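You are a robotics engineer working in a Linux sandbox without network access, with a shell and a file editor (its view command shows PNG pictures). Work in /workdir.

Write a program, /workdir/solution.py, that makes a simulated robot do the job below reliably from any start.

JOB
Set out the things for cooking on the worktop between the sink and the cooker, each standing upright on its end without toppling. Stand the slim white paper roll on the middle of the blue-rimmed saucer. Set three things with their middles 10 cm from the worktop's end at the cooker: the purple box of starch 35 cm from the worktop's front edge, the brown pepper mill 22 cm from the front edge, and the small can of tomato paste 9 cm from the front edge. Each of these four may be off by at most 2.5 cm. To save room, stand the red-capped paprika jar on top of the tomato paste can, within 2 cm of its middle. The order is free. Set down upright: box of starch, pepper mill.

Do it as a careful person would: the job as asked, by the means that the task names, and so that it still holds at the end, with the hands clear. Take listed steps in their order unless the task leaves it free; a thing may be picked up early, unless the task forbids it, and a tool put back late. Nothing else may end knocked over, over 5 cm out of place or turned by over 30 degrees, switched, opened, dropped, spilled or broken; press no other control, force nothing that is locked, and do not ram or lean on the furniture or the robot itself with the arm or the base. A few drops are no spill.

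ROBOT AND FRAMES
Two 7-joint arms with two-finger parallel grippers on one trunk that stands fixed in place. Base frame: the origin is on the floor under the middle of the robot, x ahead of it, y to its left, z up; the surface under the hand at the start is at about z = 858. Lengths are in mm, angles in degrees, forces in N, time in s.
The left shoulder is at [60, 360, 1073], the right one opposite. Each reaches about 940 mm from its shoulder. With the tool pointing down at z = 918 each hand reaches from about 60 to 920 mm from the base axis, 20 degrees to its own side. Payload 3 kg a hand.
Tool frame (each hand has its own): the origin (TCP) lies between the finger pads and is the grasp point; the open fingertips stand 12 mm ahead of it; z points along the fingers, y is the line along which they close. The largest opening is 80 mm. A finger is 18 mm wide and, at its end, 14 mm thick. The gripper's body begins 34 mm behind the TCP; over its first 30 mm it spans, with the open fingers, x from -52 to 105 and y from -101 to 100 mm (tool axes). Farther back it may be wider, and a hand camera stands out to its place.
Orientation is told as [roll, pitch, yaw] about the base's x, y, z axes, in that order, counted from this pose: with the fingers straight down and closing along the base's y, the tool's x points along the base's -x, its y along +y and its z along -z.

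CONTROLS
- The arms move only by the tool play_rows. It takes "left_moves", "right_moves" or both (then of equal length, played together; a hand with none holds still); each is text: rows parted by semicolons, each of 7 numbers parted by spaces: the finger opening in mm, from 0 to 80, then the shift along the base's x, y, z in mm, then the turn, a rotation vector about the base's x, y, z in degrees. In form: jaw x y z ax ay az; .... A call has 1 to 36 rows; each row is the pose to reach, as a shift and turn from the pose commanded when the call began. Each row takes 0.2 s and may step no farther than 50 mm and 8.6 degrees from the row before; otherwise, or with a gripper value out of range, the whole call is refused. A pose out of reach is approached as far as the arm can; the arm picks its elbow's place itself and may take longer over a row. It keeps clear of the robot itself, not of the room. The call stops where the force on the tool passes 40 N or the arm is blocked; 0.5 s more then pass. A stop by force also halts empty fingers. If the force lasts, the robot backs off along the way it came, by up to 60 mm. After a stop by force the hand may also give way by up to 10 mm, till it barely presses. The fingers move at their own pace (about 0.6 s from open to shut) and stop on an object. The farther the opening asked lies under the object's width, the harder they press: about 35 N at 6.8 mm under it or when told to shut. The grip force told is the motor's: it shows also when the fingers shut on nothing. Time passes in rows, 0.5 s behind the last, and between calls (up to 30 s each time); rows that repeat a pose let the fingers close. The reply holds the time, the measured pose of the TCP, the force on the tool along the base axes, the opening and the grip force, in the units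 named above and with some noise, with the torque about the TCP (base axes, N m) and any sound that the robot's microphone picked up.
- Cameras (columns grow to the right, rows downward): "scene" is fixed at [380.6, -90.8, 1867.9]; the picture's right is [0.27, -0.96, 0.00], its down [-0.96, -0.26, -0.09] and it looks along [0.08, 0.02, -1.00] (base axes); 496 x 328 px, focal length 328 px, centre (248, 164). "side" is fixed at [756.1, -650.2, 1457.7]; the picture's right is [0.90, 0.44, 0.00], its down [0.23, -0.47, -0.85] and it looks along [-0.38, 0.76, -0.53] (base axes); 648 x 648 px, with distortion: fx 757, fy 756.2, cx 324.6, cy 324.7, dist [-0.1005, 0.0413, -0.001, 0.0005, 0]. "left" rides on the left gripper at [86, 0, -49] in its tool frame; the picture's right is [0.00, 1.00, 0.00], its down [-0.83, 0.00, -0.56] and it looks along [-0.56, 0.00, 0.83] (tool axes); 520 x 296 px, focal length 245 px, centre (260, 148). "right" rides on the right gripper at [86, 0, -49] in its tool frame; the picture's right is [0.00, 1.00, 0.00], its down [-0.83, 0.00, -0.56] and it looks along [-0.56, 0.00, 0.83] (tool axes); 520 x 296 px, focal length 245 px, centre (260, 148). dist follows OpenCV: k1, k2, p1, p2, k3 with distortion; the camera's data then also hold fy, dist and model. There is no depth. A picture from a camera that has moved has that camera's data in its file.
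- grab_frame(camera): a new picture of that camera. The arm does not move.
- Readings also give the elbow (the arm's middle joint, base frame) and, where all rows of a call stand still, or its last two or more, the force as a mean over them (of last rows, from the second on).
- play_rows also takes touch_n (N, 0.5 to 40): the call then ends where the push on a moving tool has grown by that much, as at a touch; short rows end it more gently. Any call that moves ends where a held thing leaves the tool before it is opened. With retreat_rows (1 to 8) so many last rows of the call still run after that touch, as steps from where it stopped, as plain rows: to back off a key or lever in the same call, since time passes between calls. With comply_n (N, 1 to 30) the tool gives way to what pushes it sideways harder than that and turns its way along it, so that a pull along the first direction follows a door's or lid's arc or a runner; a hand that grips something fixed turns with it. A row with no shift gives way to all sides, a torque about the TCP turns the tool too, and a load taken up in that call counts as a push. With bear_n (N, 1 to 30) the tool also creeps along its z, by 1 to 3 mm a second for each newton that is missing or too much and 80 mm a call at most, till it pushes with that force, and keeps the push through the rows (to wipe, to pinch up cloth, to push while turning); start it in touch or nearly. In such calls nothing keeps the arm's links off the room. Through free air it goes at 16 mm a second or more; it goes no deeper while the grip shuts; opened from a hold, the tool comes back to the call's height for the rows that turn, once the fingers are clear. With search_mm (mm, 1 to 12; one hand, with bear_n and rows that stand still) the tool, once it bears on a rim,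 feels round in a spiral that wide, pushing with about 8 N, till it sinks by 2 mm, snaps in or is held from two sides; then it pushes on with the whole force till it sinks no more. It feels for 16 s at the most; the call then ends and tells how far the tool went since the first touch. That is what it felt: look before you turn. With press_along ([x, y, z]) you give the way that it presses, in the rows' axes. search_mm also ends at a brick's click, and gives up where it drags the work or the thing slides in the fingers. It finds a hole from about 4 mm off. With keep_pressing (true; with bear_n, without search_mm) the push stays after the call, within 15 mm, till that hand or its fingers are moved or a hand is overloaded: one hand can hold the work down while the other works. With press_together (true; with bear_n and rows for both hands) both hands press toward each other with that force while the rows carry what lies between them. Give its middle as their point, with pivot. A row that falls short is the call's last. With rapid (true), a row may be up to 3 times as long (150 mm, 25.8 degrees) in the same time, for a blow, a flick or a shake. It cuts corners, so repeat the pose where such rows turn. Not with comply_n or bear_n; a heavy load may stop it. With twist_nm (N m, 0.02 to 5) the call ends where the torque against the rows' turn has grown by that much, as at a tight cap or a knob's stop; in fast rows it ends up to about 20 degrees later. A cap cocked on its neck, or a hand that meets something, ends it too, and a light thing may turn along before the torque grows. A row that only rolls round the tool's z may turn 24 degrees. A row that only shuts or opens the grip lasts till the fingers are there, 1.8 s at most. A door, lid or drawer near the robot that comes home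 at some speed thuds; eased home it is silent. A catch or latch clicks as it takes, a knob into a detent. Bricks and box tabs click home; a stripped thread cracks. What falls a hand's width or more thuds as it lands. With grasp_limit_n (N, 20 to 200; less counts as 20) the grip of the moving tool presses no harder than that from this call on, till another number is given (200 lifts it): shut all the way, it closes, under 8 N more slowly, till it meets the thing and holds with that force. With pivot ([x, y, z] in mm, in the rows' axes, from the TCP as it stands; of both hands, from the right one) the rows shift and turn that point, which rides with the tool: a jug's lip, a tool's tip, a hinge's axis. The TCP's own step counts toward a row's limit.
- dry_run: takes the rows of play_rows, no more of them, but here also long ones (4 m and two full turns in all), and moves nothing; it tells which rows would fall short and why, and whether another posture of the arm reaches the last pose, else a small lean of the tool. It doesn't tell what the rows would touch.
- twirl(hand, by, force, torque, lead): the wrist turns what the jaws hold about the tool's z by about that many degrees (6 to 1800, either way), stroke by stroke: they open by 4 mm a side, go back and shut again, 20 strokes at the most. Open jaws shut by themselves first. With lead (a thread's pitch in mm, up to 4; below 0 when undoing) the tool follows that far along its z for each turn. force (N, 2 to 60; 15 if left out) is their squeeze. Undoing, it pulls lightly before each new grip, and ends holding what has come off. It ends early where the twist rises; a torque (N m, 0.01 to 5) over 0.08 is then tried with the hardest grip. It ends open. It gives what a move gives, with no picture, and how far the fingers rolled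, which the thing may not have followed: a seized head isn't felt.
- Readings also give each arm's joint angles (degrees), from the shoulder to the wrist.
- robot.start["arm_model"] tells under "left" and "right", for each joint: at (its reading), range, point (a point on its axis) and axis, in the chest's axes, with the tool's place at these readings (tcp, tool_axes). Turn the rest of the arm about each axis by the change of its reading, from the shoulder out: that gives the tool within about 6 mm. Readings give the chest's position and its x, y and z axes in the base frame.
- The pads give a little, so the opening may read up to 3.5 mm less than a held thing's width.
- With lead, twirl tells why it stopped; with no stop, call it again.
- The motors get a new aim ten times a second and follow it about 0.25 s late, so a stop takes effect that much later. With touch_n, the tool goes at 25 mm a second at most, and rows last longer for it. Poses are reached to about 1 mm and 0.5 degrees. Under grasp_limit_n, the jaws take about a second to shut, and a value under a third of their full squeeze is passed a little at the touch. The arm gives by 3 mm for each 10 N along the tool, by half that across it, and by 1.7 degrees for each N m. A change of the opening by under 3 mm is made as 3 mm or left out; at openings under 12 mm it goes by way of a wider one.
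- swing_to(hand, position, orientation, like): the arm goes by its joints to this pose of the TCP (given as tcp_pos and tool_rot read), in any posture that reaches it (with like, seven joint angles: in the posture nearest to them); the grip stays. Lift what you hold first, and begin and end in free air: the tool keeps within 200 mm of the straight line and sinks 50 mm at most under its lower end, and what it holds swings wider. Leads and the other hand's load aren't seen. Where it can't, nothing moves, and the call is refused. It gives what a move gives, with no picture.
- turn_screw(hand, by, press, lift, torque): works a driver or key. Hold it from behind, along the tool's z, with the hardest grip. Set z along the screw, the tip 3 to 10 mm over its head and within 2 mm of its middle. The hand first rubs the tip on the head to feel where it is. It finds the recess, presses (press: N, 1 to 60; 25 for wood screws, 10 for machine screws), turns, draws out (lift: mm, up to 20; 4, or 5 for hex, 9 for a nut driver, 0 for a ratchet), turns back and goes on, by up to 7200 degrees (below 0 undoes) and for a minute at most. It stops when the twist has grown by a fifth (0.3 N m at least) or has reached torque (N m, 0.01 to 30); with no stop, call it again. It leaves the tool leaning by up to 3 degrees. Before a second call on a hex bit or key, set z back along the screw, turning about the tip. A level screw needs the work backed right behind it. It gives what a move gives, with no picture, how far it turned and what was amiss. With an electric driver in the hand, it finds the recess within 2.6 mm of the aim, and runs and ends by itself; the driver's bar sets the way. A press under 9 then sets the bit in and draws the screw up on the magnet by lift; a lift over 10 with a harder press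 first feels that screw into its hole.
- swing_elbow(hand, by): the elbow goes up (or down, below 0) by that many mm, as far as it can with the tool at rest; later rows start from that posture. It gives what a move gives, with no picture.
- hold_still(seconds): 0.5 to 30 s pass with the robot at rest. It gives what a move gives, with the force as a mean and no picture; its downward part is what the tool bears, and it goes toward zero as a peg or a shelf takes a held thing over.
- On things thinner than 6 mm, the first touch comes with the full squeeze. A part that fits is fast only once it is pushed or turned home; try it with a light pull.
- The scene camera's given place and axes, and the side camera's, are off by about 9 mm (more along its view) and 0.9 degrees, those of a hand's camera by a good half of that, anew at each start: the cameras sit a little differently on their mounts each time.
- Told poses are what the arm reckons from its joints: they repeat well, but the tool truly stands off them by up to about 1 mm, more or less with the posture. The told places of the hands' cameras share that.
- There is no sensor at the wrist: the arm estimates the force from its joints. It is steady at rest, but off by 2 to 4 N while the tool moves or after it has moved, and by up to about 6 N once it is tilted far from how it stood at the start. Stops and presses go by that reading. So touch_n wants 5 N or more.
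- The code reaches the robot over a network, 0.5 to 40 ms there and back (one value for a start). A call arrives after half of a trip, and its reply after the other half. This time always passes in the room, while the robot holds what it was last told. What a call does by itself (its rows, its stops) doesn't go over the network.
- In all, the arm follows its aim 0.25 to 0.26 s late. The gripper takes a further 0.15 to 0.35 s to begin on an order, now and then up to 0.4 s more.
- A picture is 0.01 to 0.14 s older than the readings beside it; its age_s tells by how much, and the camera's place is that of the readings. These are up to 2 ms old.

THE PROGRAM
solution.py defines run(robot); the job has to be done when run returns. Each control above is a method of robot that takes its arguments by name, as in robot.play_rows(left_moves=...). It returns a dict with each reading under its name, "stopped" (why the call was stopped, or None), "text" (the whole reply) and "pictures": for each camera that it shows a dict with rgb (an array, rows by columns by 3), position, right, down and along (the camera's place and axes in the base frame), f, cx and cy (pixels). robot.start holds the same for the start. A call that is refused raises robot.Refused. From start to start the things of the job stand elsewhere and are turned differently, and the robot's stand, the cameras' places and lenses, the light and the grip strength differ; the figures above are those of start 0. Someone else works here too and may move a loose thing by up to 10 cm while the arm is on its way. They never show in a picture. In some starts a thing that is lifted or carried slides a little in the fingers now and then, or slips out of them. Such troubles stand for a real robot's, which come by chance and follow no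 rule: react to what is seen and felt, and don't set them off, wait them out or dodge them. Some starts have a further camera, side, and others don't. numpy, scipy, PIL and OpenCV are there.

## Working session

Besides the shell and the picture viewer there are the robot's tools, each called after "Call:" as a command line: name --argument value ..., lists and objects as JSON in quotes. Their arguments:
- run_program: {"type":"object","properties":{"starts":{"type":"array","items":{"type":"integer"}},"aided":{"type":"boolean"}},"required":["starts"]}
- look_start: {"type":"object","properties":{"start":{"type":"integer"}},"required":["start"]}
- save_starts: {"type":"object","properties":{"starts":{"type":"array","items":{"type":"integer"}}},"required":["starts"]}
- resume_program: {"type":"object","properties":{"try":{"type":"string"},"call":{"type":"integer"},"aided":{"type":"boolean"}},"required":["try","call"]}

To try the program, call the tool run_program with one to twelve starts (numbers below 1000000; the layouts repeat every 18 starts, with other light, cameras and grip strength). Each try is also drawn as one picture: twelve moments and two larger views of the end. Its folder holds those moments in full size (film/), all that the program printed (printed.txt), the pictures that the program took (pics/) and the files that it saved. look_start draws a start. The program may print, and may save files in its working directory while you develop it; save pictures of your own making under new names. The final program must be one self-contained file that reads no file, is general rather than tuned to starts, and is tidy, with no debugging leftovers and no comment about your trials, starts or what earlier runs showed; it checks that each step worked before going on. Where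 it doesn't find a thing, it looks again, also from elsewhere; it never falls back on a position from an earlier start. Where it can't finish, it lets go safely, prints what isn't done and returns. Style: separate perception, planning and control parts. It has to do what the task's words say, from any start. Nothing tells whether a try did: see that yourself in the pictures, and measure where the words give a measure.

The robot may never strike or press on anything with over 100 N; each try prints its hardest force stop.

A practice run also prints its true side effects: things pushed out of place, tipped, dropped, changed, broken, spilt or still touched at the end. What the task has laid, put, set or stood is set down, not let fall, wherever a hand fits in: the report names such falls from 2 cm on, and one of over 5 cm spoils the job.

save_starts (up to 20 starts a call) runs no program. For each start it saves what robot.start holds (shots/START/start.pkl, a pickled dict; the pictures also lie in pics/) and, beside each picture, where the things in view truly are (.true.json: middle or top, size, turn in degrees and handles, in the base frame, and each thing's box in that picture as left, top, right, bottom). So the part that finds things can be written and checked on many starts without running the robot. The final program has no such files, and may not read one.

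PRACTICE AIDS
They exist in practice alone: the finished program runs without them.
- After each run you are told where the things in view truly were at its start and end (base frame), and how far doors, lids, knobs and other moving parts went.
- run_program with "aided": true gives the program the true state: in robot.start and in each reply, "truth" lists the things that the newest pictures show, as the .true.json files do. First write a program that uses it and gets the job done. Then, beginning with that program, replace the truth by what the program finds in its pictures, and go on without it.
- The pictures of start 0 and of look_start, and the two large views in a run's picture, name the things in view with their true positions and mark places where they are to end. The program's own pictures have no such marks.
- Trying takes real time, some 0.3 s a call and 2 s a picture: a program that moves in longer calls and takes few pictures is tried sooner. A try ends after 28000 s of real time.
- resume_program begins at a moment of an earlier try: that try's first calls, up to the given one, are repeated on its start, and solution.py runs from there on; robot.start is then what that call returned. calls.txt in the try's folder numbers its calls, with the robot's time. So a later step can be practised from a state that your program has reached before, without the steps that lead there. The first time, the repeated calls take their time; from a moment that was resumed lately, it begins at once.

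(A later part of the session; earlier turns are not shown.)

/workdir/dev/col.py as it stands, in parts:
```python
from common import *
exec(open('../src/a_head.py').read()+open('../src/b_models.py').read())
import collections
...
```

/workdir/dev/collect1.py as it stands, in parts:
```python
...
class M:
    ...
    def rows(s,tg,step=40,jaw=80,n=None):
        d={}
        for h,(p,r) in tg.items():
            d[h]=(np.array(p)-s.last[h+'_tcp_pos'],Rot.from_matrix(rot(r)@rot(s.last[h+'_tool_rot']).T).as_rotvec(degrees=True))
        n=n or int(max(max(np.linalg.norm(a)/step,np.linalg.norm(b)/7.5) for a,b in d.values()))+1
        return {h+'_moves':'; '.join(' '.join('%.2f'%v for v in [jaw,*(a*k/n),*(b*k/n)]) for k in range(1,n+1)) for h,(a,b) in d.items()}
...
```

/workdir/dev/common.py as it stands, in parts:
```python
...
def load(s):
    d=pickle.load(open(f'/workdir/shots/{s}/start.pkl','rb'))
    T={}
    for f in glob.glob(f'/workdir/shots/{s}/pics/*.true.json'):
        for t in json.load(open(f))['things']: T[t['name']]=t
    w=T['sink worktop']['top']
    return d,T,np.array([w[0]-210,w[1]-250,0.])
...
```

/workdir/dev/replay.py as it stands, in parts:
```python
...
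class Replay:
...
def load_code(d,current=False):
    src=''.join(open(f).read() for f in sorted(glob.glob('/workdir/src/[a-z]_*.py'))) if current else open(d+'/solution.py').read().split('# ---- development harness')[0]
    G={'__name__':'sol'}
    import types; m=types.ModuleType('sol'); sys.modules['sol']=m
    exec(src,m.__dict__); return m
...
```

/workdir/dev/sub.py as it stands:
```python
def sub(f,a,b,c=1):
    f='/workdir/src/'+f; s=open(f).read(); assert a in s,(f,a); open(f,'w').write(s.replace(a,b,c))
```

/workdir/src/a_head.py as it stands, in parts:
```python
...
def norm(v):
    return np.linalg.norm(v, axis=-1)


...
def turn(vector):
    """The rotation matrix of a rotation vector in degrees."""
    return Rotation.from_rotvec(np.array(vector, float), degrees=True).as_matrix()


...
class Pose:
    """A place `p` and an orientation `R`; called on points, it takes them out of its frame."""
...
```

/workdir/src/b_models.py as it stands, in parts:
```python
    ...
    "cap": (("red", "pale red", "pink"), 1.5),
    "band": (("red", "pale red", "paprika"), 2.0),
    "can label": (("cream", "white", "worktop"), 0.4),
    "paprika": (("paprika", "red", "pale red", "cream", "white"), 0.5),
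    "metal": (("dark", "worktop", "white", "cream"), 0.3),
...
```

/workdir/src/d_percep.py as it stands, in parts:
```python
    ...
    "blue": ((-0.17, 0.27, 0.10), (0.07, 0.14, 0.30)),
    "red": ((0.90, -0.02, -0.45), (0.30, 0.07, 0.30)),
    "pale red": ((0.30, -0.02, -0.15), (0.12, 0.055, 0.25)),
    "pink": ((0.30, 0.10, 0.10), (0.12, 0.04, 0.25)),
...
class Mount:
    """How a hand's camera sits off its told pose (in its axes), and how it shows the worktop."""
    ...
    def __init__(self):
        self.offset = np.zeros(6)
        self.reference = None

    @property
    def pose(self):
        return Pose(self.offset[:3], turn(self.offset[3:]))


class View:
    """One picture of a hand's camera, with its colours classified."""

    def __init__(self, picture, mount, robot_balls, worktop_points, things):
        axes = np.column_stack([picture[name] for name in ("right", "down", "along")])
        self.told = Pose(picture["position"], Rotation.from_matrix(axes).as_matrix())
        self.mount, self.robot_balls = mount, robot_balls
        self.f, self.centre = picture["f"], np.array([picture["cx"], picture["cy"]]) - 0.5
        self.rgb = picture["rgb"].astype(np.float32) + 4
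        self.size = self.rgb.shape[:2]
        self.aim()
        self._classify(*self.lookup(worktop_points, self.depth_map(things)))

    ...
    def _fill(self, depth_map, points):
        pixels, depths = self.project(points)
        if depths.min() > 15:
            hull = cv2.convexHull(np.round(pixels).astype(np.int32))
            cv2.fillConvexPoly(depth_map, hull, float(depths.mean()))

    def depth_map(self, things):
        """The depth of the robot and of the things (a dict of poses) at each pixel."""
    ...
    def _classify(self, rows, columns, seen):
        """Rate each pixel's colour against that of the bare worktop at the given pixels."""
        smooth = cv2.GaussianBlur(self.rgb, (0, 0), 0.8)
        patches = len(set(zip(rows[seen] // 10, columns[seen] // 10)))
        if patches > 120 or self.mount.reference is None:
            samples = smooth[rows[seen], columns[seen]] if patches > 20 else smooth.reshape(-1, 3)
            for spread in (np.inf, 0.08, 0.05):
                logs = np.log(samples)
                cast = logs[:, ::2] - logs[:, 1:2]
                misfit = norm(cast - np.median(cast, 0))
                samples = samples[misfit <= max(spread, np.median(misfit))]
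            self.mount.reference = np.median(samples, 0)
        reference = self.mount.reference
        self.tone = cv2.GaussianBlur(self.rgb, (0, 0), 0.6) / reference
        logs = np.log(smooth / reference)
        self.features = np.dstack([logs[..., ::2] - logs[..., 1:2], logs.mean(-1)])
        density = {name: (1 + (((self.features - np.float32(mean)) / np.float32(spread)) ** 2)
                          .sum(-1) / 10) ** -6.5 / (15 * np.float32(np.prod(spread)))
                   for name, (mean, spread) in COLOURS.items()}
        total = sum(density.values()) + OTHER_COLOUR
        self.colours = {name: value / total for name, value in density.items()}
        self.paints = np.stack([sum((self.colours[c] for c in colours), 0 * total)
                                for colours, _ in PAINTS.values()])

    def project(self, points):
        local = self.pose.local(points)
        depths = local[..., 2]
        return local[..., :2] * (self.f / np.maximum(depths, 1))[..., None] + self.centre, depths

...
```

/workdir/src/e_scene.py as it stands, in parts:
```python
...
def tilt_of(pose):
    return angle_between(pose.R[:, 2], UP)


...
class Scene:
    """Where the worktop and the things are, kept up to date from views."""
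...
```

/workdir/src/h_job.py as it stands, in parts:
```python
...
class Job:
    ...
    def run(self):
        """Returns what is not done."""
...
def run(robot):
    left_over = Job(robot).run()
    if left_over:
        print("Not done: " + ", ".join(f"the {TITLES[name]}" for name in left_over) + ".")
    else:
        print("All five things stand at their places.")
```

```bash
cd /workdir; cat src/h_job*; cat dev/harness.py dev/sub.py dev/replay.py dev/snap.py dev/lib.py
```

```text
# ======================================================================================
# The job
# ======================================================================================

class Job:
    """Looks, plans and moves one thing at a time, until all stand where they belong."""

    MOST_MOVES = 30
    LEG = 160  # of the way between two looks
    # The worktop's corner for a robot that stands squarely before it, and how far off it may be.
    STATION, STATION_REACH = Pose((340, -270, 860)), 180
    # Stances in the base frame, drawn back from the worktop, from which to look for it.
    OUTLOOKS = [{"left": (330, 330, 1270, 0, -15), "right": (330, -270, 1270, 0, -15)},
                {"left": (300, 250, 1250, -20, -5), "right": (300, -350, 1250, 20, -5)},
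                {"left": (380, 200, 1280, 0, -25), "right": (380, -200, 1280, 0, -25)}]

    def __init__(self, robot):
        self.body = Body(robot)
        self.scene = Scene(self.STATION)
        self.planner = Planner(self.scene, self.body.arms)

    def run(self):
        """Returns what is not done."""
        try:
            self.survey()
            for _ in range(self.MOST_MOVES):
                move = self.planner.next_move(unfinished(self.scene))
                if move is None:
                    break
                self.attempt(move)
                self.take_stock()
        except Setback as setback:
            print(f"Giving up: {setback}.")
        return unfinished(self.scene)

    def attempt(self, move):
        try:
            self.approach(move)
            self.grasp(move)
            self.deliver(move)
        except Setback as setback:
            print(f"Setback with the {TITLES[move.name]}: {setback}.")
        self.withdraw(move)

    # ---- looking

    def look(self, hands=HANDS):
        return [self.body.view(hand, self.scene) for hand in hands]

    def tour(self):
        """Views from all lookouts of both hands."""
        views = []
        for hand in HANDS:
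            for lookout in LOOKOUTS:
                self.body.move(hand, own_stance(self.scene.worktop, hand, lookout))
                views += self.look([hand])
            self.body.move(hand, own_stance(self.scene.worktop, hand, REST))
        return views

    def locate_worktop(self):
        for hand in HANDS:
            back = np.array(self.OUTLOOKS[0][hand], float)
            self.body.move(hand, np.r_[back[:2], self.body.stance(hand)[2:]])
        views = []
        for outlook in self.OUTLOOKS:
            for hand in HANDS:
                self.body.move(hand, np.array(outlook[hand], float))
            views += self.look()
            worktop = find_worktop(views, self.STATION, self.STATION_REACH)
            if worktop:
                return worktop, views
        raise Setback("the worktop's corner was not found")

    def survey(self):
        """Find the worktop and the things, and calibrate the hands' cameras on them."""
        scene = self.scene
        scene.worktop, far_views = self.locate_worktop()
        for hand in HANDS:
            self.body.move(hand, own_stance(scene.worktop, hand, REST))
        tour = self.tour()
        views = tour + self.look()
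        scene.find_roughly(views)
        for reach in (12, 5, 3):
            scene.things = calibrate(far_views + views, scene.things, reach)
        if not scene.things:
            raise Setback("none of the things was found")
        scene.worktop.p[2] = np.median([pose.p[2] for pose in scene.things.values()])
        scene.worktop = find_worktop(tour[::len(LOOKOUTS)], scene.worktop, 25) or scene.worktop
        scene.update(views, SHAPES)
        scene.find_cloth(views)
        self.take_stock()

    def take_stock(self):
        """Look at all things from rest, and from all round if any is not made out."""
        unseen = set(SHAPES) - self.scene.update(self.look(), SHAPES)
        for _ in range(2):
            if unseen:
                unseen -= self.scene.update(self.tour() + self.look(), SHAPES)

    def watch(self, names, views):
        """Bring the things up to date. Returns whether any of them has moved."""
        before = dict(self.scene.things)
        self.scene.update(views, names)
        lost = [name for name in before if name not in self.scene.things]
        self.scene.things.update({name: before[name] for name in lost})
        return bool(lost) or any(displacement(name, pose, self.scene.things[name]) > 8
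                                 for name, pose in before.items())

    # ---- one move

    def free_way(self, hand, end):
        return self.planner.checked(self.planner.free_route(hand, self.body.stance(hand), end))

    def approach(self, move):
        """Bring the open fingers round the thing, checking on the way that all stays put."""
        body, planner, things = self.body, self.planner, self.scene.things
        seen_at = things[move.name]
        way = self.free_way(move.hand, planner.hover(move.name, seen_at, move.pick))
        if way is None or not body.can_reach(move.hand, [*way, move.pick, *move.way, move.place]):
            planner.failures.append(move)
            raise Setback(f"it is out of the {move.hand} hand's reach")
        for leg in legs(way, self.LEG):
            body.move(move.hand, leg)
            if self.watch(SHAPES, self.look()):
                raise Setback("something has been moved")
        pick = following(move.pick, move.name, seen_at, things[move.name])
        body.move(move.hand, planner.hover(move.name, things[move.name], pick))
        if body.feel(move.hand, pick, (5, 1)):
            planner.failures.append(move)
            raise Setback("the fingers met something on the way down")
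        if self.watch([move.name], self.look()):
            raise Setback("it is not between the fingers")

    def grasp(self, move):
        body, shape = self.body, SHAPES[move.name]
        move.grip = grip_at(body.stance(move.hand), self.scene.things[move.name])
        body.shut(move.hand)
        if not body.grips(move.hand, shape.grip_width):
            raise Setback("the fingers did not close on it")
        rise = self.planner.lift(move.name, self.scene.things[move.name].p)
        body.move(move.hand, raised(body.stance(move.hand), rise), CARRY_PACE)

    def watch_load(self, move):
        """Bring the grip and the goal up to date. Returns whether the way needs new planning."""
        body, scene = self.body, self.scene
        if not body.grips(move.hand, SHAPES[move.name].grip_width):
            raise Setback("it has slipped out of the fingers")
        views, tool, before = self.look(), body.tool(move.hand), move.place
        held = scene.find_held(move.name, views, tool, move.grip, body.opening(move.hand))
        if held.sure and displacement(move.name, tool @ move.grip, held.pose) > 5:
            move.grip = tool.inverse() @ held.pose
        scene.things[move.name] = tool @ move.grip
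        moved = self.watch(scene.others(move.name), views)
        if move.final:
            move.foot = goal_of(move.name, scene.worktop, scene.things)
        return moved or distance_between(before, move.place) > 10

    def deliver(self, move):
        """Carry the held thing to its place and stand it there."""
        body = self.body
        self.watch_load(move)
        for _ in range(8):
            if not self.planner.find_landing(move, body.stance(move.hand)):
                break
            for leg in legs(move.way, self.LEG):
                body.move(move.hand, leg, CARRY_PACE)
                if self.watch_load(move):
                    break
            else:
                if self.set_down(move):
                    return
        raise Setback("no way to stand it down was found")

    def set_down(self, move):
        """Lower the thing till it bears. Returns whether it then stands at its place."""
        body = self.body
        above = raised(move.place, self.planner.lift(move.name, move.foot))
        body.move(move.hand, above, CARRY_PACE)
        body.feel(move.hand, raised(move.place, -7))
        self.watch_load(move)
        pose = self.scene.things[move.name]
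        move.grounded = tilt_of(pose) < 5 and norm(pose.p - move.foot) < 9
        if not move.grounded:
            body.move(move.hand, raised(body.stance(move.hand), CARRY_HEIGHT), CARRY_PACE)
            self.watch_load(move)
        return move.grounded

    def let_go(self, move):
        """Open the fingers, but only once what they hold rests on something."""
        body, scene, hand = self.body, self.scene, move.hand
        if body.grips(hand, SHAPES[move.name].grip_width) and not move.grounded:
            lowest = (body.tool(hand) @ move.grip)(SHAPES[move.name].corners)[:, 2].min()
            body.feel(hand, raised(body.stance(hand), scene.worktop.p[2] - lowest - 7))
        scene.settle(move.name, body.tool(hand) @ move.grip)
        body.release(hand)

    def withdraw(self, move):
        """Let go, rise clear of the thing and take the hand to rest."""
        body, scene, hand = self.body, self.scene, move.hand
        if body.jaws[hand] < OPEN:
            self.let_go(move)
        above = self.planner.hover(move.name, scene.things[move.name], body.stance(hand))
        if above[2] > body.stance(hand)[2]:
            body.move(hand, above, CARRY_PACE)
            self.watch(SHAPES, self.look())
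        rest = own_stance(scene.worktop, hand, REST)
        for corner in self.planner.free_route(hand, body.stance(hand), rest).corners()[1:]:
            body.move(hand, corner)


def run(robot):
    left_over = Job(robot).run()
    if left_over:
        print("Not done: " + ", ".join(f"the {TITLES[name]}" for name in left_over) + ".")
    else:
        print("All five things stand at their places.")


# ---- development harness
import pickle, time, traceback
class _Log:
    def __init__(s, robot):
        s.r, s.start, s.Refused = robot, robot.start, robot.Refused
        s.log = [("start", {}, robot.start)]
    def __getattr__(s, name):
        def call(**kw):
            try:
                r = getattr(s.r, name)(**kw)
            except s.Refused as e:
                s.log.append((name, kw, str(e))); raise
            keep = dict(r)
            keep["pictures"] = {c: {**p, "rgb": cv2.imencode(".png", p["rgb"])[1]} for c, p in r["pictures"].items()}
            s.log.append((name, kw, keep))
            return r
        return call
_run = run
def run(robot):
    log = _Log(robot)
    try:
        _run(log)
    except Exception:
        traceback.print_exc()
        print(traceback.format_exc()[-700:])
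    pickle.dump(log.log, open("log.pkl", "wb"))
    print("calls", len(log.log), "cpu", round(time.process_time()))
def sub(f,a,b,c=1):
    f='/workdir/src/'+f; s=open(f).read(); assert a in s,(f,a); open(f,'w').write(s.replace(a,b,c))
"""Replay a logged run with its own solution.py (or the current sources) and trace perception."""
import sys,pickle,glob,time,os
import numpy as np,cv2
from common import NAMES
np.set_printoptions(precision=1,suppress=True,linewidth=220)
class Replay:
    class Refused(Exception): pass
    def __init__(s,d):
        s.log=pickle.load(open(d+'/log.pkl','rb')); s.start=s.log[0][2]; s.k=0; s.truth={}; s.note(s.start)
    def note(s,r):
        for t in r.get('truth',[]): s.truth[t['name']]=t
    def __getattr__(s,name):
        def call(**kw):
            s.k+=1
            if s.k>=len(s.log): raise SystemExit('log ends')
            n,k0,r=s.log[s.k]
            if n!=name: raise SystemExit(f'diverged at {s.k}: {name} vs {n}')
            if isinstance(r,str): raise s.Refused(r)
            r=dict(r); r['pictures']={c:{**p,'rgb':cv2.imdecode(p['rgb'],1)} for c,p in r['pictures'].items()}
            s.note(r)
            if r.get('stopped') or 'touch_n' in kw or 'grasp_limit_n' in kw:
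                h=[k for k in kw if k.endswith('_moves')][0][:-6]
                print(f"  [{s.k}] {h} {[k for k in kw if not k.endswith('moves')]} pos {np.array(r[h+'_tcp_pos'])} F {np.array(r[h+'_ft_force'])} open {r[h+'_opening']} grip {r[h+'_grip_force']} stopped: {r['stopped']}")
            return r
        return call
def load_code(d,current=False):
    src=''.join(open(f).read() for f in sorted(glob.glob('/workdir/src/[a-z]_*.py'))) if current else open(d+'/solution.py').read().split('# ---- development harness')[0]
    G={'__name__':'sol'}
    import types; m=types.ModuleType('sol'); sys.modules['sol']=m
    exec(src,m.__dict__); return m
if __name__=='__main__':
    d=sys.argv[1]; S=load_code(d,'cur' in sys.argv); R=Replay(d); verbose='v' in sys.argv
    def err(n,P):
        t=R.truth.get(NAMES[n])
        return None if t is None else S.middle_of(n,P)-t['centre']
    up=S.Scene.update
    def update(self,views,names):
        names=list(names); old=dict(self.things)
        f=up(self,views,names); out=[]
        for n in names:
            if n not in self.things: out.append(f'{n}:LOST'); continue
            e=err(n,self.things[n]); e=np.linalg.norm(e) if e is not None else np.nan
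            mv=S.displacement(n,old[n],self.things[n]) if n in old else np.nan
            if verbose or e>4 or mv>4: out.append(f"{n}:{'' if n in f else 'hidden '}e{e:.0f} mv{mv:.0f} tilt{S.tilt_of(self.things[n]):.0f}")
        if out: print(f'[{R.k}]',len(views),'; '.join(out))
        return f
    S.Scene.update=update
    fh=S.Scene.find_held
    def find_held(self,name,views,tool,grip,*a):
        g=fh(self,name,views,tool,grip,*a); t=R.truth.get(NAMES[name],{})
        print(f'[{R.k}] held {name} q{g.quality:.2f} s{g.shown:.1f} err {err(name,g.pose)} tilt {S.tilt_of(g.pose):.1f}; kept err {err(name,tool@grip)} true tilt {t.get("tilt")} foot z {g.pose.p[2]:.0f}')
        return g
    S.Scene.find_held=find_held
    at=S.Job.attempt
    def attempt(self,m):
        print(f'== [{R.k}] {m.name} {m.hand} pick {m.pick} place {m.place} final {m.final}'); at(self,m)
    S.Job.attempt=attempt
    S.run(R)
"""Replay a run and pickle what each perception call got, for offline work: snap.py rundir..."""
import sys,copy,io,contextlib
from replay import *
def snap(d):
    S=load_code(d); R=Replay(d); calls=[]; vs={}
    bv=S.Body.view
    def view(self,hand,worktop):
        v=bv(self,hand,worktop); worktop=getattr(worktop,'worktop',worktop); v.k=R.k; v.hand=hand
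        vs[R.k]=dict(hand=hand,balls=v.robot_balls,worktop=(worktop.p.copy(),worktop.R.copy()))
        return v
    S.Body.view=view
    def rec(kind,self,views,**kw):
        calls.append(dict(kind=kind,k=R.k,views=[v.k for v in views],mounts={v.hand:v.mount.offset.copy() for v in views},
          things={n:(P.p.copy(),P.R.copy()) for n,P in self.things.items()},worktop=(self.worktop.p.copy(),self.worktop.R.copy()),truth=copy.deepcopy(R.truth),**kw))
    up=S.Scene.update
    def update(self,views,names):
        names=list(names); rec('update',self,views,names=names); return up(self,views,names)
    S.Scene.update=update
    fh=S.Scene.find_held
    def find_held(self,name,views,tool,grip,*a):
        rec('held',self,views,name=name,tool=(tool.p,tool.R),grip=(grip.p,grip.R),args=a); return fh(self,name,views,tool,grip,*a)
    S.Scene.find_held=find_held
    with contextlib.redirect_stdout(io.StringIO()):
        try: S.run(R)
        except (SystemExit,Exception) as e: print(e,file=sys.stderr)
    pickle.dump((vs,calls),open(d+'/snap.pkl','wb'))
if __name__=='__main__':
    for d in sys.argv[1:]: snap(d)
from common import *
exec(''.join(open(f).read() for f in sorted(glob.glob('/workdir/src/[a-z]_*.py'))))
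def toolpose(st,h): return Pose(st[h+'_tcp_pos'],Rotation.from_euler('xyz',st[h+'_tool_rot'],degrees=True).as_matrix()@FINGERS_DOWN)
def mkviews(L,V,o,mounts):
    arms={h:Arm(L[0]['arm_model'][h],Pose(L[0]['chest position'])) for h in HANDS}
    out=[]
    for c,p,st in V:
        B=[]
        for h in HANDS:
            t=toolpose(st,h)
            if h==c: B.append(placed(finger_balls(st[h+'_opening']),t.p,t.R))
            else: B+= [placed(hand_balls(st[h+'_opening']),t.p,t.R),arms[h].balls(t.p,t.R,np.array(st[h+'_elbow']))]
        out.append(View(p,mounts[c],np.vstack(B),grid(np.arange(30,480,10),np.arange(20,520,10),[868])+o))
    return out
PAL=dict(worktop=(100,110,120),white=(255,255,255),cream=(150,230,230),dark=(30,30,30),purple=(200,60,140),blue=(255,120,0),red=(0,0,255),paprika=(0,110,255),**{'pale red':(150,150,255),'pink':(255,150,255)},brown=(20,80,120),maroon=(90,20,130))
def classimg(v):
    im=sum(v.colours[c][...,None]*np.array(PAL[c]) for c in COLOURS)+(1-sum(v.colours.values()))[...,None]*np.array((0,160,0))
    im[np.isfinite(v.robot_depth)]*=0.5
    return im.astype(np.uint8)
def overlay(v,things,k=1,col=(0,255,0)):
    im=cv2.resize(np.clip(v.rgb[:,:,::-1]-4,0,255).astype(np.uint8),None,fx=k,fy=k,interpolation=cv2.INTER_CUBIC)
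    for n,P in things.items():
        dm=v.depth_map({a:b for a,b in things.items() if a!=n})
        e=match_edges(v,dm,SHAPES[n],P,2)
        for q,m,w in zip(v.project(P(e.points))[0],e.pixels,e.weights/np.maximum(e.lengths,1e-6)):
            cv2.circle(im,tuple(np.round((q+.5)*k-.5).astype(int)),0 if k<3 else 1,col if w>.4 else (0,0,255),-1)
    return im
def tile(ims,n):
    ims=list(ims)+[0*ims[0]]*(-len(ims)%n)
    return np.vstack([np.hstack(ims[i:i+n]) for i in range(0,len(ims),n)])
class Snap:
    def __init__(s,d):
        s.log=pickle.load(open(d+'/log.pkl','rb')); s.vs,s.calls=pickle.load(open(d+'/snap.pkl','rb'))
    def call(s,k,kind=None): return [c for c in s.calls if c['k']==k and kind in (None,c['kind'])][0]
    def views(s,c):
        out=[]
        for k in c['views']:
            v=s.vs[k]; p=s.log[k][2]['pictures'][v['hand']]; m=Mount(); m.offset=c['mounts'][v['hand']]
            out.append(View({**p,'rgb':cv2.imdecode(p['rgb'],1)},m,v['balls'],Pose(*v['worktop'])(grid(range(30,480,10),range(20,520,10),[0])),{n:Pose(*P) for n,P in c['things'].items()}))
        return out
    def scene(s,c):
        sc=Scene(Pose(*c['worktop'])); sc.things={n:Pose(*P) for n,P in c['things'].items()}; return sc
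def truepose(c,n):
    t=c['truth'][NAMES[n]]
    return Pose(np.array(t['centre'])-[0,0,SHAPES[n].height/2],turn(t.get('yaw',0)*UP))
```

```bash
cd /workdir/dev; cat > t15.py <<'E'
import sys
from replay import *
d=sys.argv[1]; S=load_code(d); R=Replay(d); lo,hi=int(sys.argv[2]),int(sys.argv[3])
cl=S.View._classify
def classify(self,rows,cols,seen):
    cl(self,rows,cols,seen)
    if R.k>=lo: print(R.k,'ref',self.mount.reference,'patches',len(set(zip(rows[seen]//10,cols[seen]//10))))
    if R.k>hi: raise SystemExit
S.View._classify=classify
fo=S.Scene.follow
def follow(self,n,views):
    s=fo(self,n,views)
    if R.k>=lo: print('   follow',n,round(s.quality,2),round(s.shown,2),s.pose.p)
    return s
S.Scene.follow=follow
fa=S.Scene.find_anywhere
def any_(self,n,views,t):
    s=fa(self,n,views,t)
    if R.k>=lo: print('   anywhere',n,t,round(s.quality,2),round(s.shown,2),s.pose.p,round(S.tilt_of(s.pose)))
    return s
S.Scene.find_anywhere=any_
S.run(R)
E
OMP_NUM_THREADS=1 timeout 500 python t15.py ../runs/006_start2 96 112; cat ../runs/006_start2/printed.txt | head -30
```

```text
  [45] right ['touch_n'] pos [556.3 -74.1 912.9] F [-0.5 -0.7  0.1] open 80.2 grip 0.1 stopped: None
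  [48] right ['grasp_limit_n'] pos [556.4 -74.1 913. ] F [-0.2 -0.4  0. ] open 52.8 grip 21.5 stopped: None
  [49] right ['grasp_limit_n'] pos [556.4 -74.1 913. ] F [-0.1 -0.7  0.1] open 52.8 grip 22.4 stopped: None
  [57] right ['touch_n'] pos [ 480.4 -171.1  912.8] F [-0.1 -0.8 -1. ] open 52.8 grip 22.0 stopped: stopped in row 16 (right hand): the force on the tool changed by as much as was asked; the commanded pose now lies on the row's line, as far along as the tool got
  [84] right ['touch_n'] pos [680.5  90.  973.7] F [-0.5 -0.2  0.1] open 79.8 grip 0.2 stopped: None
  [87] right ['grasp_limit_n'] pos [680.6  89.8 973.6] F [-0.2 -0.2 -0.6] open 44.5 grip 0.0 stopped: None
  [88] right ['grasp_limit_n'] pos [680.6  90.  973.7] F [ 1.  -0.6 -0.8] open 39.1 grip 22.0 stopped: None
  [89] right ['grasp_limit_n'] pos [680.6  90.1 973.7] F [ 1.2 -0.2 -0.6] open 39.1 grip 21.5 stopped: None
97 ref [99.2 95.  88.1] patches 171
98 ref [129.5 122.9 114.1] patches 589
   follow saucer 0.78 1.34 [526.5 129.7 868.7]
   follow jar 0.74 1.0 [681.5 -25.  868.7]
   follow can 0.68 1.0 [ 480.2 -172.1  868.7]
   follow mill 0.78 1.0 [637.7 303.2 868.7]
   follow roll 0.71 1.0 [776.  -32.8 868.7]
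   anywhere mill False 0.78 1.0 [637.1 303.7 868.7] 0
   anywhere jar False 0.76 1.0 [680.8 -26.  868.7] 0
   anywhere roll False 0.71 1.0 [802.2 -69.2 868.7] 0
   anywhere can False 0.66 1.0 [ 480.2 -172.8  868.7] 0
100 ref [104.  99.  92.] patches 178
101 ref [118.8 112.9 104.8] patches 413
   follow saucer 0.8 1.0 [526.4 129.2 868.7]
   follow jar 0.68 2.0 [682.2 -24.6 868.7]
   follow can 0.68 1.0 [ 480.2 -172.2  868.7]
   follow mill 0.78 1.0 [637.5 303.1 868.7]
   follow roll 0.68 1.0 [775.6 -33.2 868.7]
   anywhere can False 0.66 1.0 [ 480.3 -173.   868.7] 0
   anywhere roll False 0.66 1.0 [805.4 -73.1 868.7] 0
   anywhere jar False 0.66 2.0 [683.1 -23.9 868.7] 0
103 ref [100.7  96.1  89.2] patches 178
104 ref [ 85.2  74.4 129.1] patches 300
   follow saucer 0.8 1.0 [526.3 128.9 868.7]
   follow jar 0.42 1.83 [681.9 -24.8 868.7]
   follow can 0.69 1.0 [ 480.2 -172.3  868.7]
   follow mill 0.8 1.0 [637.4 303.  868.7]
   follow roll 0.59 1.38 [775.4 -33.3 868.7]
   anywhere can False 0.68 1.0 [ 480.5 -173.2  868.7] 0
   anywhere roll True 0.78 1.0 [798.6 -64.2 868.7] 0
   anywhere jar True 0.69 1.0 [ 814.1 -164.9  891.9] 90
106 ref [97.  92.3 85.8] patches 180
107 ref [120.8 112.  103.1] patches 549
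   follow saucer 0.8 1.0 [526.2 128.6 868.7]
   follow jar 0.66 1.0 [ 814.1 -164.9  891.9]
   follow can 0.66 1.0 [ 480.2 -172.3  868.7]
   follow mill 0.81 1.0 [637.4 303.  868.7]
   follow roll 0.79 1.0 [798.5 -64.2 868.7]
   anywhere can False 0.66 1.0 [ 480.2 -172.9  868.7] 0
   anywhere jar False 0.71 2.0 [681.4 -29.  868.7] 0
109 ref [92.1 87.6 81.3] patches 183
110 ref [105.3  98.2  90.1] patches 695
   follow saucer 0.8 1.02 [525.9 128.6 868.7]
   follow jar 0.55 1.24 [ 814.1 -164.9  891.8]
   follow can 0.68 1.0 [ 480.1 -172.4  868.7]
   follow mill 0.78 1.0 [637.3 303.  868.7]
   follow roll 0.69 1.0 [798.5 -64.1 868.7]
   anywhere mill False 0.78 1.0 [636.8 302.9 868.7] 0
   anywhere roll False 0.66 1.0 [817.  -87.5 868.7] 0
   anywhere can False 0.66 1.0 [ 480.2 -173.3  868.7] 0
   anywhere jar True 0.77 1.13 [681.3 -27.1 868.7] 0
112 ref [105.9 101.6  96.1] patches 180
113 ref [124.8 116.8 107.2] patches 721
Setback with the pepper mill: the left hand was stopped: stopped in row 5 (left hand): the held thing left the tool; the commanded pose is now the measured one.
All five things stand at their places.
calls 459 cpu 160
```

```bash
cd /workdir/dev; cp -r ../src ../dev/src_v6; cat t10.py; echo ------; cat t11.py; echo -----; cat t14.py; echo ----; cat t9.py; python - <<'E'
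import pickle,glob
for d in sorted(glob.glob('/workdir/runs/00[56]_*')):
    try: L=pickle.load(open(d+'/log.pkl','rb'))
    except Exception as e: continue
    for k,(n,kw,r) in enumerate(L):
        if isinstance(r,dict) and r.get('stopped') and 'touch_n' not in kw:
            h=[x for x in kw if x.endswith('_moves')][0][:-6]
            print(d[-12:],k,h,r[h+'_opening'],r[h+'_grip_force'],r['stopped'][:70],'| next',L[k+1][0],L[k+1][2].get(h+'_opening'))
E
```

```text
from lib import *
import sys
rng=np.random.default_rng(1);rows=[]
for run in sys.argv[2:]:
    S=Snap('../runs/'+run)
    for c in [c for c in S.calls if c['kind']=='update' and len(c['views'])==2][:60]:
        if rng.random()<0.25: continue
        vs=S.views(c);sc=S.scene(c)
        ok=[n for n in c['names'] if n in sc.things and c['truth'][NAMES[n]].get('tilt',0)<2]
        for n in ok:
            P=truepose(c,n); P.p[2]+=sc.worktop.p[2]-867.5-(0.5 if n=='saucer' else 0); sc.things[n]=P
        for n in ok:
            P=sc.things[n]; o=sc.follow(n,vs); b=sc.find_standing(n,vs); fs=[]
            for d in (12,25,50,90):
                a=rng.random()*6.28; sc.things[n]=P.moved([d*np.cos(a),d*np.sin(a),0]); f=sc.follow(n,vs); fs+=[f.quality,f.shown]
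            sc.things[n]=P
            rows.append((run,c['k'],n,o.quality,o.shown,norm(o.pose.p-P.p),b.quality,b.shown,norm(b.pose.p-P.p),*fs))
pickle.dump(rows,open(sys.argv[1],'wb'))
------
import pickle,numpy as np
np.set_printoptions(precision=2,suppress=True,linewidth=200)
R=pickle.load(open('s1.pkl','rb'))+pickle.load(open('s2.pkl','rb'))
for n in ('saucer','box','jar','can','mill','roll'):
    rr=[r for r in R if r[2]==n];A=np.array([r[3:] for r in rr]);v=A[:,1]>.3
    print(n,len(A),'visible',v.sum(),'true q pct0/2/10/50',np.percentile(A[v,0],[0,2,10,50]),'err50/95/100',np.percentile(A[v,2],[50,95,100]))
    for j,d in enumerate((12,25,50,90)):
        w=A[:,7+2*j]>.3; print('   off',d,'q 50/90/98/100',np.percentile(A[w,6+2*j],[50,90,98,100]))
    bad=A[:,5]>10
    print('   search wrong',bad.sum(),'of them sure:',[(r[0][-2:],r[1],*np.round([r[3],r[4],r[6],r[7],r[8]],2).tolist()) for r,b in zip(rr,bad) if b and r[6]>.55 and r[7]>.3][:14])
-----
# colours of the paints at their true places, straight from the logs
from lib import *
import sys
out={}
for d in sys.argv[2:]:
    L=pickle.load(open(d+'/log.pkl','rb')); st=L[0][2]; T={t['name']:t for t in st['truth']}
    arms={h:Arm(st['arm_model'][h],Pose(st['chest position'])) for h in HANDS}; n=0
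    for name,kw,r in L[1:]:
        if isinstance(r,str): continue
        if 'clock' in r: st=r
        for t in r.get('truth',[]): T[t['name']]=t
        if name!='grab_frame': continue
        n+=1
        if n%3 or any(NAMES[a] not in T for a in SHAPES): continue
        h=kw['camera']; o=other_hand(h); a,b=toolpose(st,h),toolpose(st,o); p=r['pictures'][h]
        B=np.vstack([placed(finger_balls(st[h+'_opening']),a.p,a.R),placed(hand_balls(80),b.p,b.R),arms[o].balls(b.p,b.R,np.array(st[o+'_elbow']))])
        th={a:truepose({'truth':T},a) for a in SHAPES}; w=np.array(T['sink worktop']['top'])-[210,250,0]
        v=View({**p,'rgb':cv2.imdecode(p['rgb'],1)},Mount(),B,grid(range(30,480,10),range(20,520,10),[0])+w,th)
        for a,P in th.items():
            if T[NAMES[a]].get('tilt',0)>1: continue
            sh=SHAPES[a]; dm=v.depth_map({x:y for x,y in th.items() if x!=a})
            P=refine([v],[dm],sh,P,freedom_of((5,5,3)),(12,5,2)); g=judge([v],[dm],sh,P)
            if g.shown<.5 or g.quality<.3: continue
            pts=P(sh.points); rr,cc,seen=v.lookup(pts,dm); seen&=(unit(v.pose.p-pts)*(unit(sh.areas)@P.R.T)).sum(1)>.45
            for pt,k in PAINT_INDEX.items():
                m=seen&(sh.paints==k)
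                if m.sum()>4 and PAINT_WEIGHTS[k]>=.5: out.setdefault(pt,[]).append((*np.median(v.features[rr[m],cc[m]],0),v.paints[k,rr[m],cc[m]].mean(),norm(P.p+[0,0,sh.height/2]-v.pose.p),g.quality))
pickle.dump(out,open(sys.argv[1],'wb'))
----
from lib import *
import sys
np.set_printoptions(precision=1,suppress=True,linewidth=200)
ims=[]
for run,k,n in [a.split(':') for a in sys.argv[1:]]:
    S=Snap('../runs/'+run);c=S.call(int(k),'update');vs=S.views(c);sc=S.scene(c)
    old=sc.follow(n,vs);b=sc.find_standing(n,vs);T=c['truth'][NAMES[n]]['centre']
    print(run,k,n,'prior err',middle_of(n,sc.things[n])-T)
    for lab,g in (('old',old),('best',b)):
        per=[judge([v],sc._depth_maps(n,[v]),SHAPES[n],g.pose) for v in vs]
        print('  ',lab,middle_of(n,g.pose)-T,'q%.2f s%.2f'%(g.quality,g.shown),['%.2f/%.2f'%(p.quality,p.shown) for p in per])
    ims+=[x for v in vs for x in (overlay(v,sc.things,1),np.where(np.isfinite(sc._depth_maps(n,[v])[0])[...,None],classimg(v)//2,classimg(v)))]
cv2.imwrite('m1.png',tile(ims,4))
s/005_start2 381 right 27.7 0.0 stopped in row 7 (right hand): the held thing left the tool; the comma | next play_rows 79.4
s/005_start2 419 right 41.0 0.6 stopped in row 2 (right hand): the held thing left the tool; the comma | next play_rows 79.8
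s/005_start2 444 right 37.2 0.0 stopped in row 6 (right hand): the held thing left the tool; the comma | next play_rows 80.2
/006_start15 235 left 40.3 0.7 stopped in row 5 (left hand): the held thing left the tool; the comman | next play_rows 39.5
s/006_start2 301 left 41.0 0.1 stopped in row 5 (left hand): the held thing left the tool; the comman | next play_rows 13.7
```

```bash
cd /workdir/dev; python - <<'E'
import pickle,glob,numpy as np
for d in sorted(glob.glob('/workdir/runs/00[56]_*')):
    try: L=pickle.load(open(d+'/log.pkl','rb'))
    except Exception as e: continue
    cur=None; out=[]
    for k,(n,kw,r) in enumerate(L):
        if n!='play_rows' or not isinstance(r,dict): continue
        h=[x for x in kw if x.endswith('_moves')][0][:-6]; jaw=float(kw[h+'_moves'].split()[0])
        if jaw<1:
            if 'grasp_limit_n' in kw: cur=[]
            cur.append((r[h+'_opening'],r[h+'_grip_force']))
        elif cur:
            a=np.array(cur); out.append('%.1f>%.1f-%.1f F%.0f-%.0f'%(a[0,0],a[:,0].min(),a[:,0].max(),a[:,1].min(),a[:,1].max())); cur=None
    print(d[-11:],' | '.join(out))
E
```

```text
/005_start1 53.9>53.9-53.9 F24-24 | 47.3>47.3-47.3 F22-23 | 47.0>46.7-47.0 F23-24 | 47.3>47.3-47.3 F22-24 | 38.6>38.6-38.6 F22-23
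/005_start2 52.8>52.8-52.8 F21-23 | 39.1>39.1-39.1 F22-23 | 46.7>46.7-46.7 F22-22 | 48.6>48.6-48.6 F20-20 | 46.7>46.7-46.7 F22-23 | 46.7>46.7-46.7 F21-22 | 46.7>46.7-46.7 F22-22 | 46.7>27.7-46.7 F0-22 | 46.7>41.0-46.7 F1-22 | 46.7>37.2-46.7 F0-22 | 47.1>47.1-47.1 F22-23 | 46.7>46.7-46.7 F22-22
/005_start3 53.2>53.2-53.2 F24-24 | 47.2>47.2-47.2 F21-22 | 39.2>39.2-39.2 F23-24 | 47.2>47.2-47.2 F23-24 | 46.8>46.4-46.8 F22-24
/005_start5 53.6>53.6-53.6 F25-25 | 47.3>47.3-47.3 F25-26 | 47.8>47.8-47.8 F23-24 | 39.3>39.3-39.3 F24-25 | 46.9>46.9-46.9 F24-24
/005_start6 47.6>47.2-47.6 F19-22 | 52.8>52.8-52.8 F22-23 | 47.3>47.3-47.3 F22-22 | 39.0>39.0-39.0 F21-22 | 46.9>46.8-46.9 F21-22
/005_start7 53.2>53.2-53.2 F27-28 | 47.2>47.2-47.2 F27-28 | 47.9>47.9-47.9 F26-27 | 39.2>39.2-39.2 F26-28 | 46.5>46.5-46.5 F26-27
006_start10 53.7>53.7-53.7 F26-26 | 47.1>46.9-47.1 F26-26 | 47.2>47.2-47.2 F24-25 | 39.1>39.1-39.1 F26-26 | 47.1>46.9-47.1 F26-26 | 46.6>46.6-46.8 F26-26
006_start11 47.2>47.2-47.2 F21-22 | 39.2>39.2-39.2 F21-22 | 52.5>52.5-52.5 F22-22 | 46.9>46.9-46.9 F21-27 | 47.2>47.2-47.2 F21-22
006_start12 47.7>47.7-47.7 F20-21 | 39.2>39.2-39.2 F21-22 | 53.3>53.3-53.3 F22-23 | 46.8>46.8-46.8 F22-22 | 47.5>47.5-47.5 F21-22
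006_start13 53.5>52.9-53.5 F24-25 | 48.6>48.6-48.6 F21-23 | 47.0>47.0-47.0 F22-24 | 47.2>47.0-47.2 F23-24 | 38.9>38.9-38.9 F23-24
006_start14 47.4>47.4-47.4 F20-21 | 48.5>48.5-48.5 F20-20 | 39.1>39.1-39.1 F20-21 | 53.4>53.4-53.4 F20-21 | 46.9>46.9-46.9 F22-23
006_start15 52.6>52.4-52.9 F18-23 | 47.0>47.0-47.0 F21-22 | 47.3>47.3-47.3 F21-22 | 39.2>39.2-39.2 F23-23 | 46.8>39.5-46.8 F1-24 | 46.8>46.8-46.8 F21-22
006_start16 48.4>48.4-48.4 F21-22 | 39.1>39.1-39.1 F22-23 | 52.9>52.5-52.9 F22-24 | 47.2>47.2-47.2 F24-25 | 46.9>46.9-46.9 F23-24
006_start17 53.6>53.6-53.6 F24-26 | 46.7>39.9-46.7 F25-25 | 47.1>46.8-47.1 F24-25 | 48.0>48.0-48.0 F22-22 | 38.7>38.7-38.7 F23-24
/006_start2 52.8>52.8-52.8 F22-22 | 39.1>39.1-39.1 F21-23 | 39.1>39.1-39.1 F21-22 | 39.1>39.1-39.1 F22-23 | 39.1>39.1-39.5 F22-22 | 47.1>13.7-47.1 F0-22 | 47.1>46.7-47.1 F21-22 | 48.6>48.6-48.6 F19-21 | 46.7>46.7-46.7 F21-22
/006_start4 53.1>53.1-53.1 F20-21 | 39.1>39.1-39.1 F20-21 | 47.0>47.0-47.0 F20-21 | 48.1>48.1-48.1 F19-20 | 46.8>46.8-46.8 F20-21
/006_start8 47.4>47.4-47.4 F22-23 | 39.2>39.2-39.2 F24-24 | 53.9>53.9-53.9 F24-24 | 46.9>46.9-46.9 F23-23 | 47.2>47.2-47.2 F23-24
/006_start9 54.1>54.1-54.1 F23-24 | 48.3>48.3-48.3 F20-20 | 47.4>47.4-47.4 F22-23 | 39.0>39.0-39.0 F23-23 | 46.7>46.7-46.7 F22-23
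```

```bash
cd /workdir/dev; cat > e1.py <<'E'
from sub import sub
f='d_percep.py'
sub(f,'''    "red": ((0.90, -0.02, -0.45), (0.30, 0.07, 0.30)),
''','''    "red": ((0.95, 0.0, -0.55), (0.28, 0.06, 0.30)),
    "tomato": ((0.95, -0.18, -0.62), (0.22, 0.06, 0.27)),
''')
sub('b_models.py','''"band": (("red", "pale red", "paprika"), 2.0),''','''"band": (("tomato", "red", "pale red", "paprika"), 2.0),''')
sub('b_models.py','''"paprika": (("paprika", "red", "pale red", "cream", "white"), 0.5),''','''"paprika": (("paprika", "red", "tomato", "pale red", "cream", "white"), 0.5),''')
sub(f,'''        self.offset = np.zeros(6)
        self.reference = None

    @property
    def pose(self):
        return Pose(self.offset[:3], turn(self.offset[3:]))
''','''        self.offset = np.zeros(6)
        self.reference = None
        self.casts = []

    @property
    def pose(self):
        return Pose(self.offset[:3], turn(self.offset[3:]))

    def note_worktop(self, samples, patches):
        """Renew the worktop's colour from samples that lie in the numbered patches of a picture.

        The brightness changes from picture to picture; the cast does not.
        """
        casts = np.log(samples[:, ::2] / samples[:, 1:2])
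        self.casts.append(np.median(casts, 0))
        bare = norm(casts - np.median(self.casts, 0)) < 0.08
        if len(set(patches[bare])) > 90:
            bare = norm(casts - np.median(casts[bare], 0)) < 0.05
            self.reference = np.median(samples[bare], 0)
''')
sub(f,'''        patches = len(set(zip(rows[seen] // 10, columns[seen] // 10)))
        if patches > 120 or self.mount.reference is None:
            samples = smooth[rows[seen], columns[seen]] if patches > 20 else smooth.reshape(-1, 3)
            for spread in (np.inf, 0.08, 0.05):
                logs = np.log(samples)
                cast = logs[:, ::2] - logs[:, 1:2]
                misfit = norm(cast - np.median(cast, 0))
                samples = samples[misfit <= max(spread, np.median(misfit))]
            self.mount.reference = np.median(samples, 0)
        reference = self.mount.reference
''','''        if seen.sum() > 100:
            self.mount.note_worktop(smooth[rows, columns][seen],
                                    (rows // 10 * self.size[1] + columns // 10)[seen])
        reference = self.mount.reference
        if reference is None:
            reference = np.median(smooth, (0, 1))
''')
sub(f,'''        pixels, depths = self.project(points)
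        if depths.min() > 15:
            hull = cv2.convexHull(np.round(pixels).astype(np.int32))
            cv2.fillConvexPoly(depth_map, hull, float(depths.mean()))
''','''        pixels, depths = self.project(points)
        ahead = depths > 15
        if ahead.any():
            hull = cv2.convexHull(np.round(pixels[ahead]).astype(np.int32))
            cv2.fillConvexPoly(depth_map, hull, float(depths[ahead].mean()))
''')
E
python e1.py
sed -i 's/red=(0,0,255),/red=(0,0,255),tomato=(0,60,220),/' lib.py
cat > t16.py <<'E'
# references old vs new along logged runs
import sys
from replay import *
import lib
for d in sys.argv[1:]:
    S=load_code(d); R=Replay(d); M={}; rows=[]
    init=S.View.__init__
    def vi(self,pic,mount,balls,pts,things):
        init(self,pic,mount,balls,pts,things)
        m=M.setdefault(id(mount),lib.Mount()); m.offset=mount.offset
        lib.View(pic,m,balls,pts,{n:lib.Pose(P.p,P.R) for n,P in things.items()})
        rows.append((R.k,*mount.reference,*(m.reference if m.reference is not None else [np.nan]*3)))
    S.View.__init__=vi
    import io,contextlib
    with contextlib.redirect_stdout(io.StringIO()):
        try: S.run(R)
        except SystemExit as e: pass
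    A=np.array(rows); dl=np.abs(np.log(A[:,1:4]/A[:,4:7])).max(1)
    print(d,len(A),'median diff %.3f'%np.nanmedian(dl)); print(A[~(dl<0.04)])
E
(OMP_NUM_THREADS=1 timeout 560 python t16.py ../runs/006_start2 > o1.txt 2>&1 &  OMP_NUM_THREADS=1 timeout 560 python t16.py ../runs/006_start9 ../runs/006_start12 > o2.txt 2>&1; wait); cat o1.txt o2.txt
```

```text
../runs/006_start2 254 median diff 0.000
[[104.   85.2  74.4 129.1 111.5 105.3  98.5]
 [160.   86.   75.1 129.8 115.4 109.  102.1]
 [216.   87.7  76.8 132.5 120.6 113.7 106.2]
 [386.  101.9  94.9  86.8  97.2  89.8  81.6]]
../runs/006_start9 168 median diff 0.000
[]
../runs/006_start12 128 median diff 0.000
[]
```

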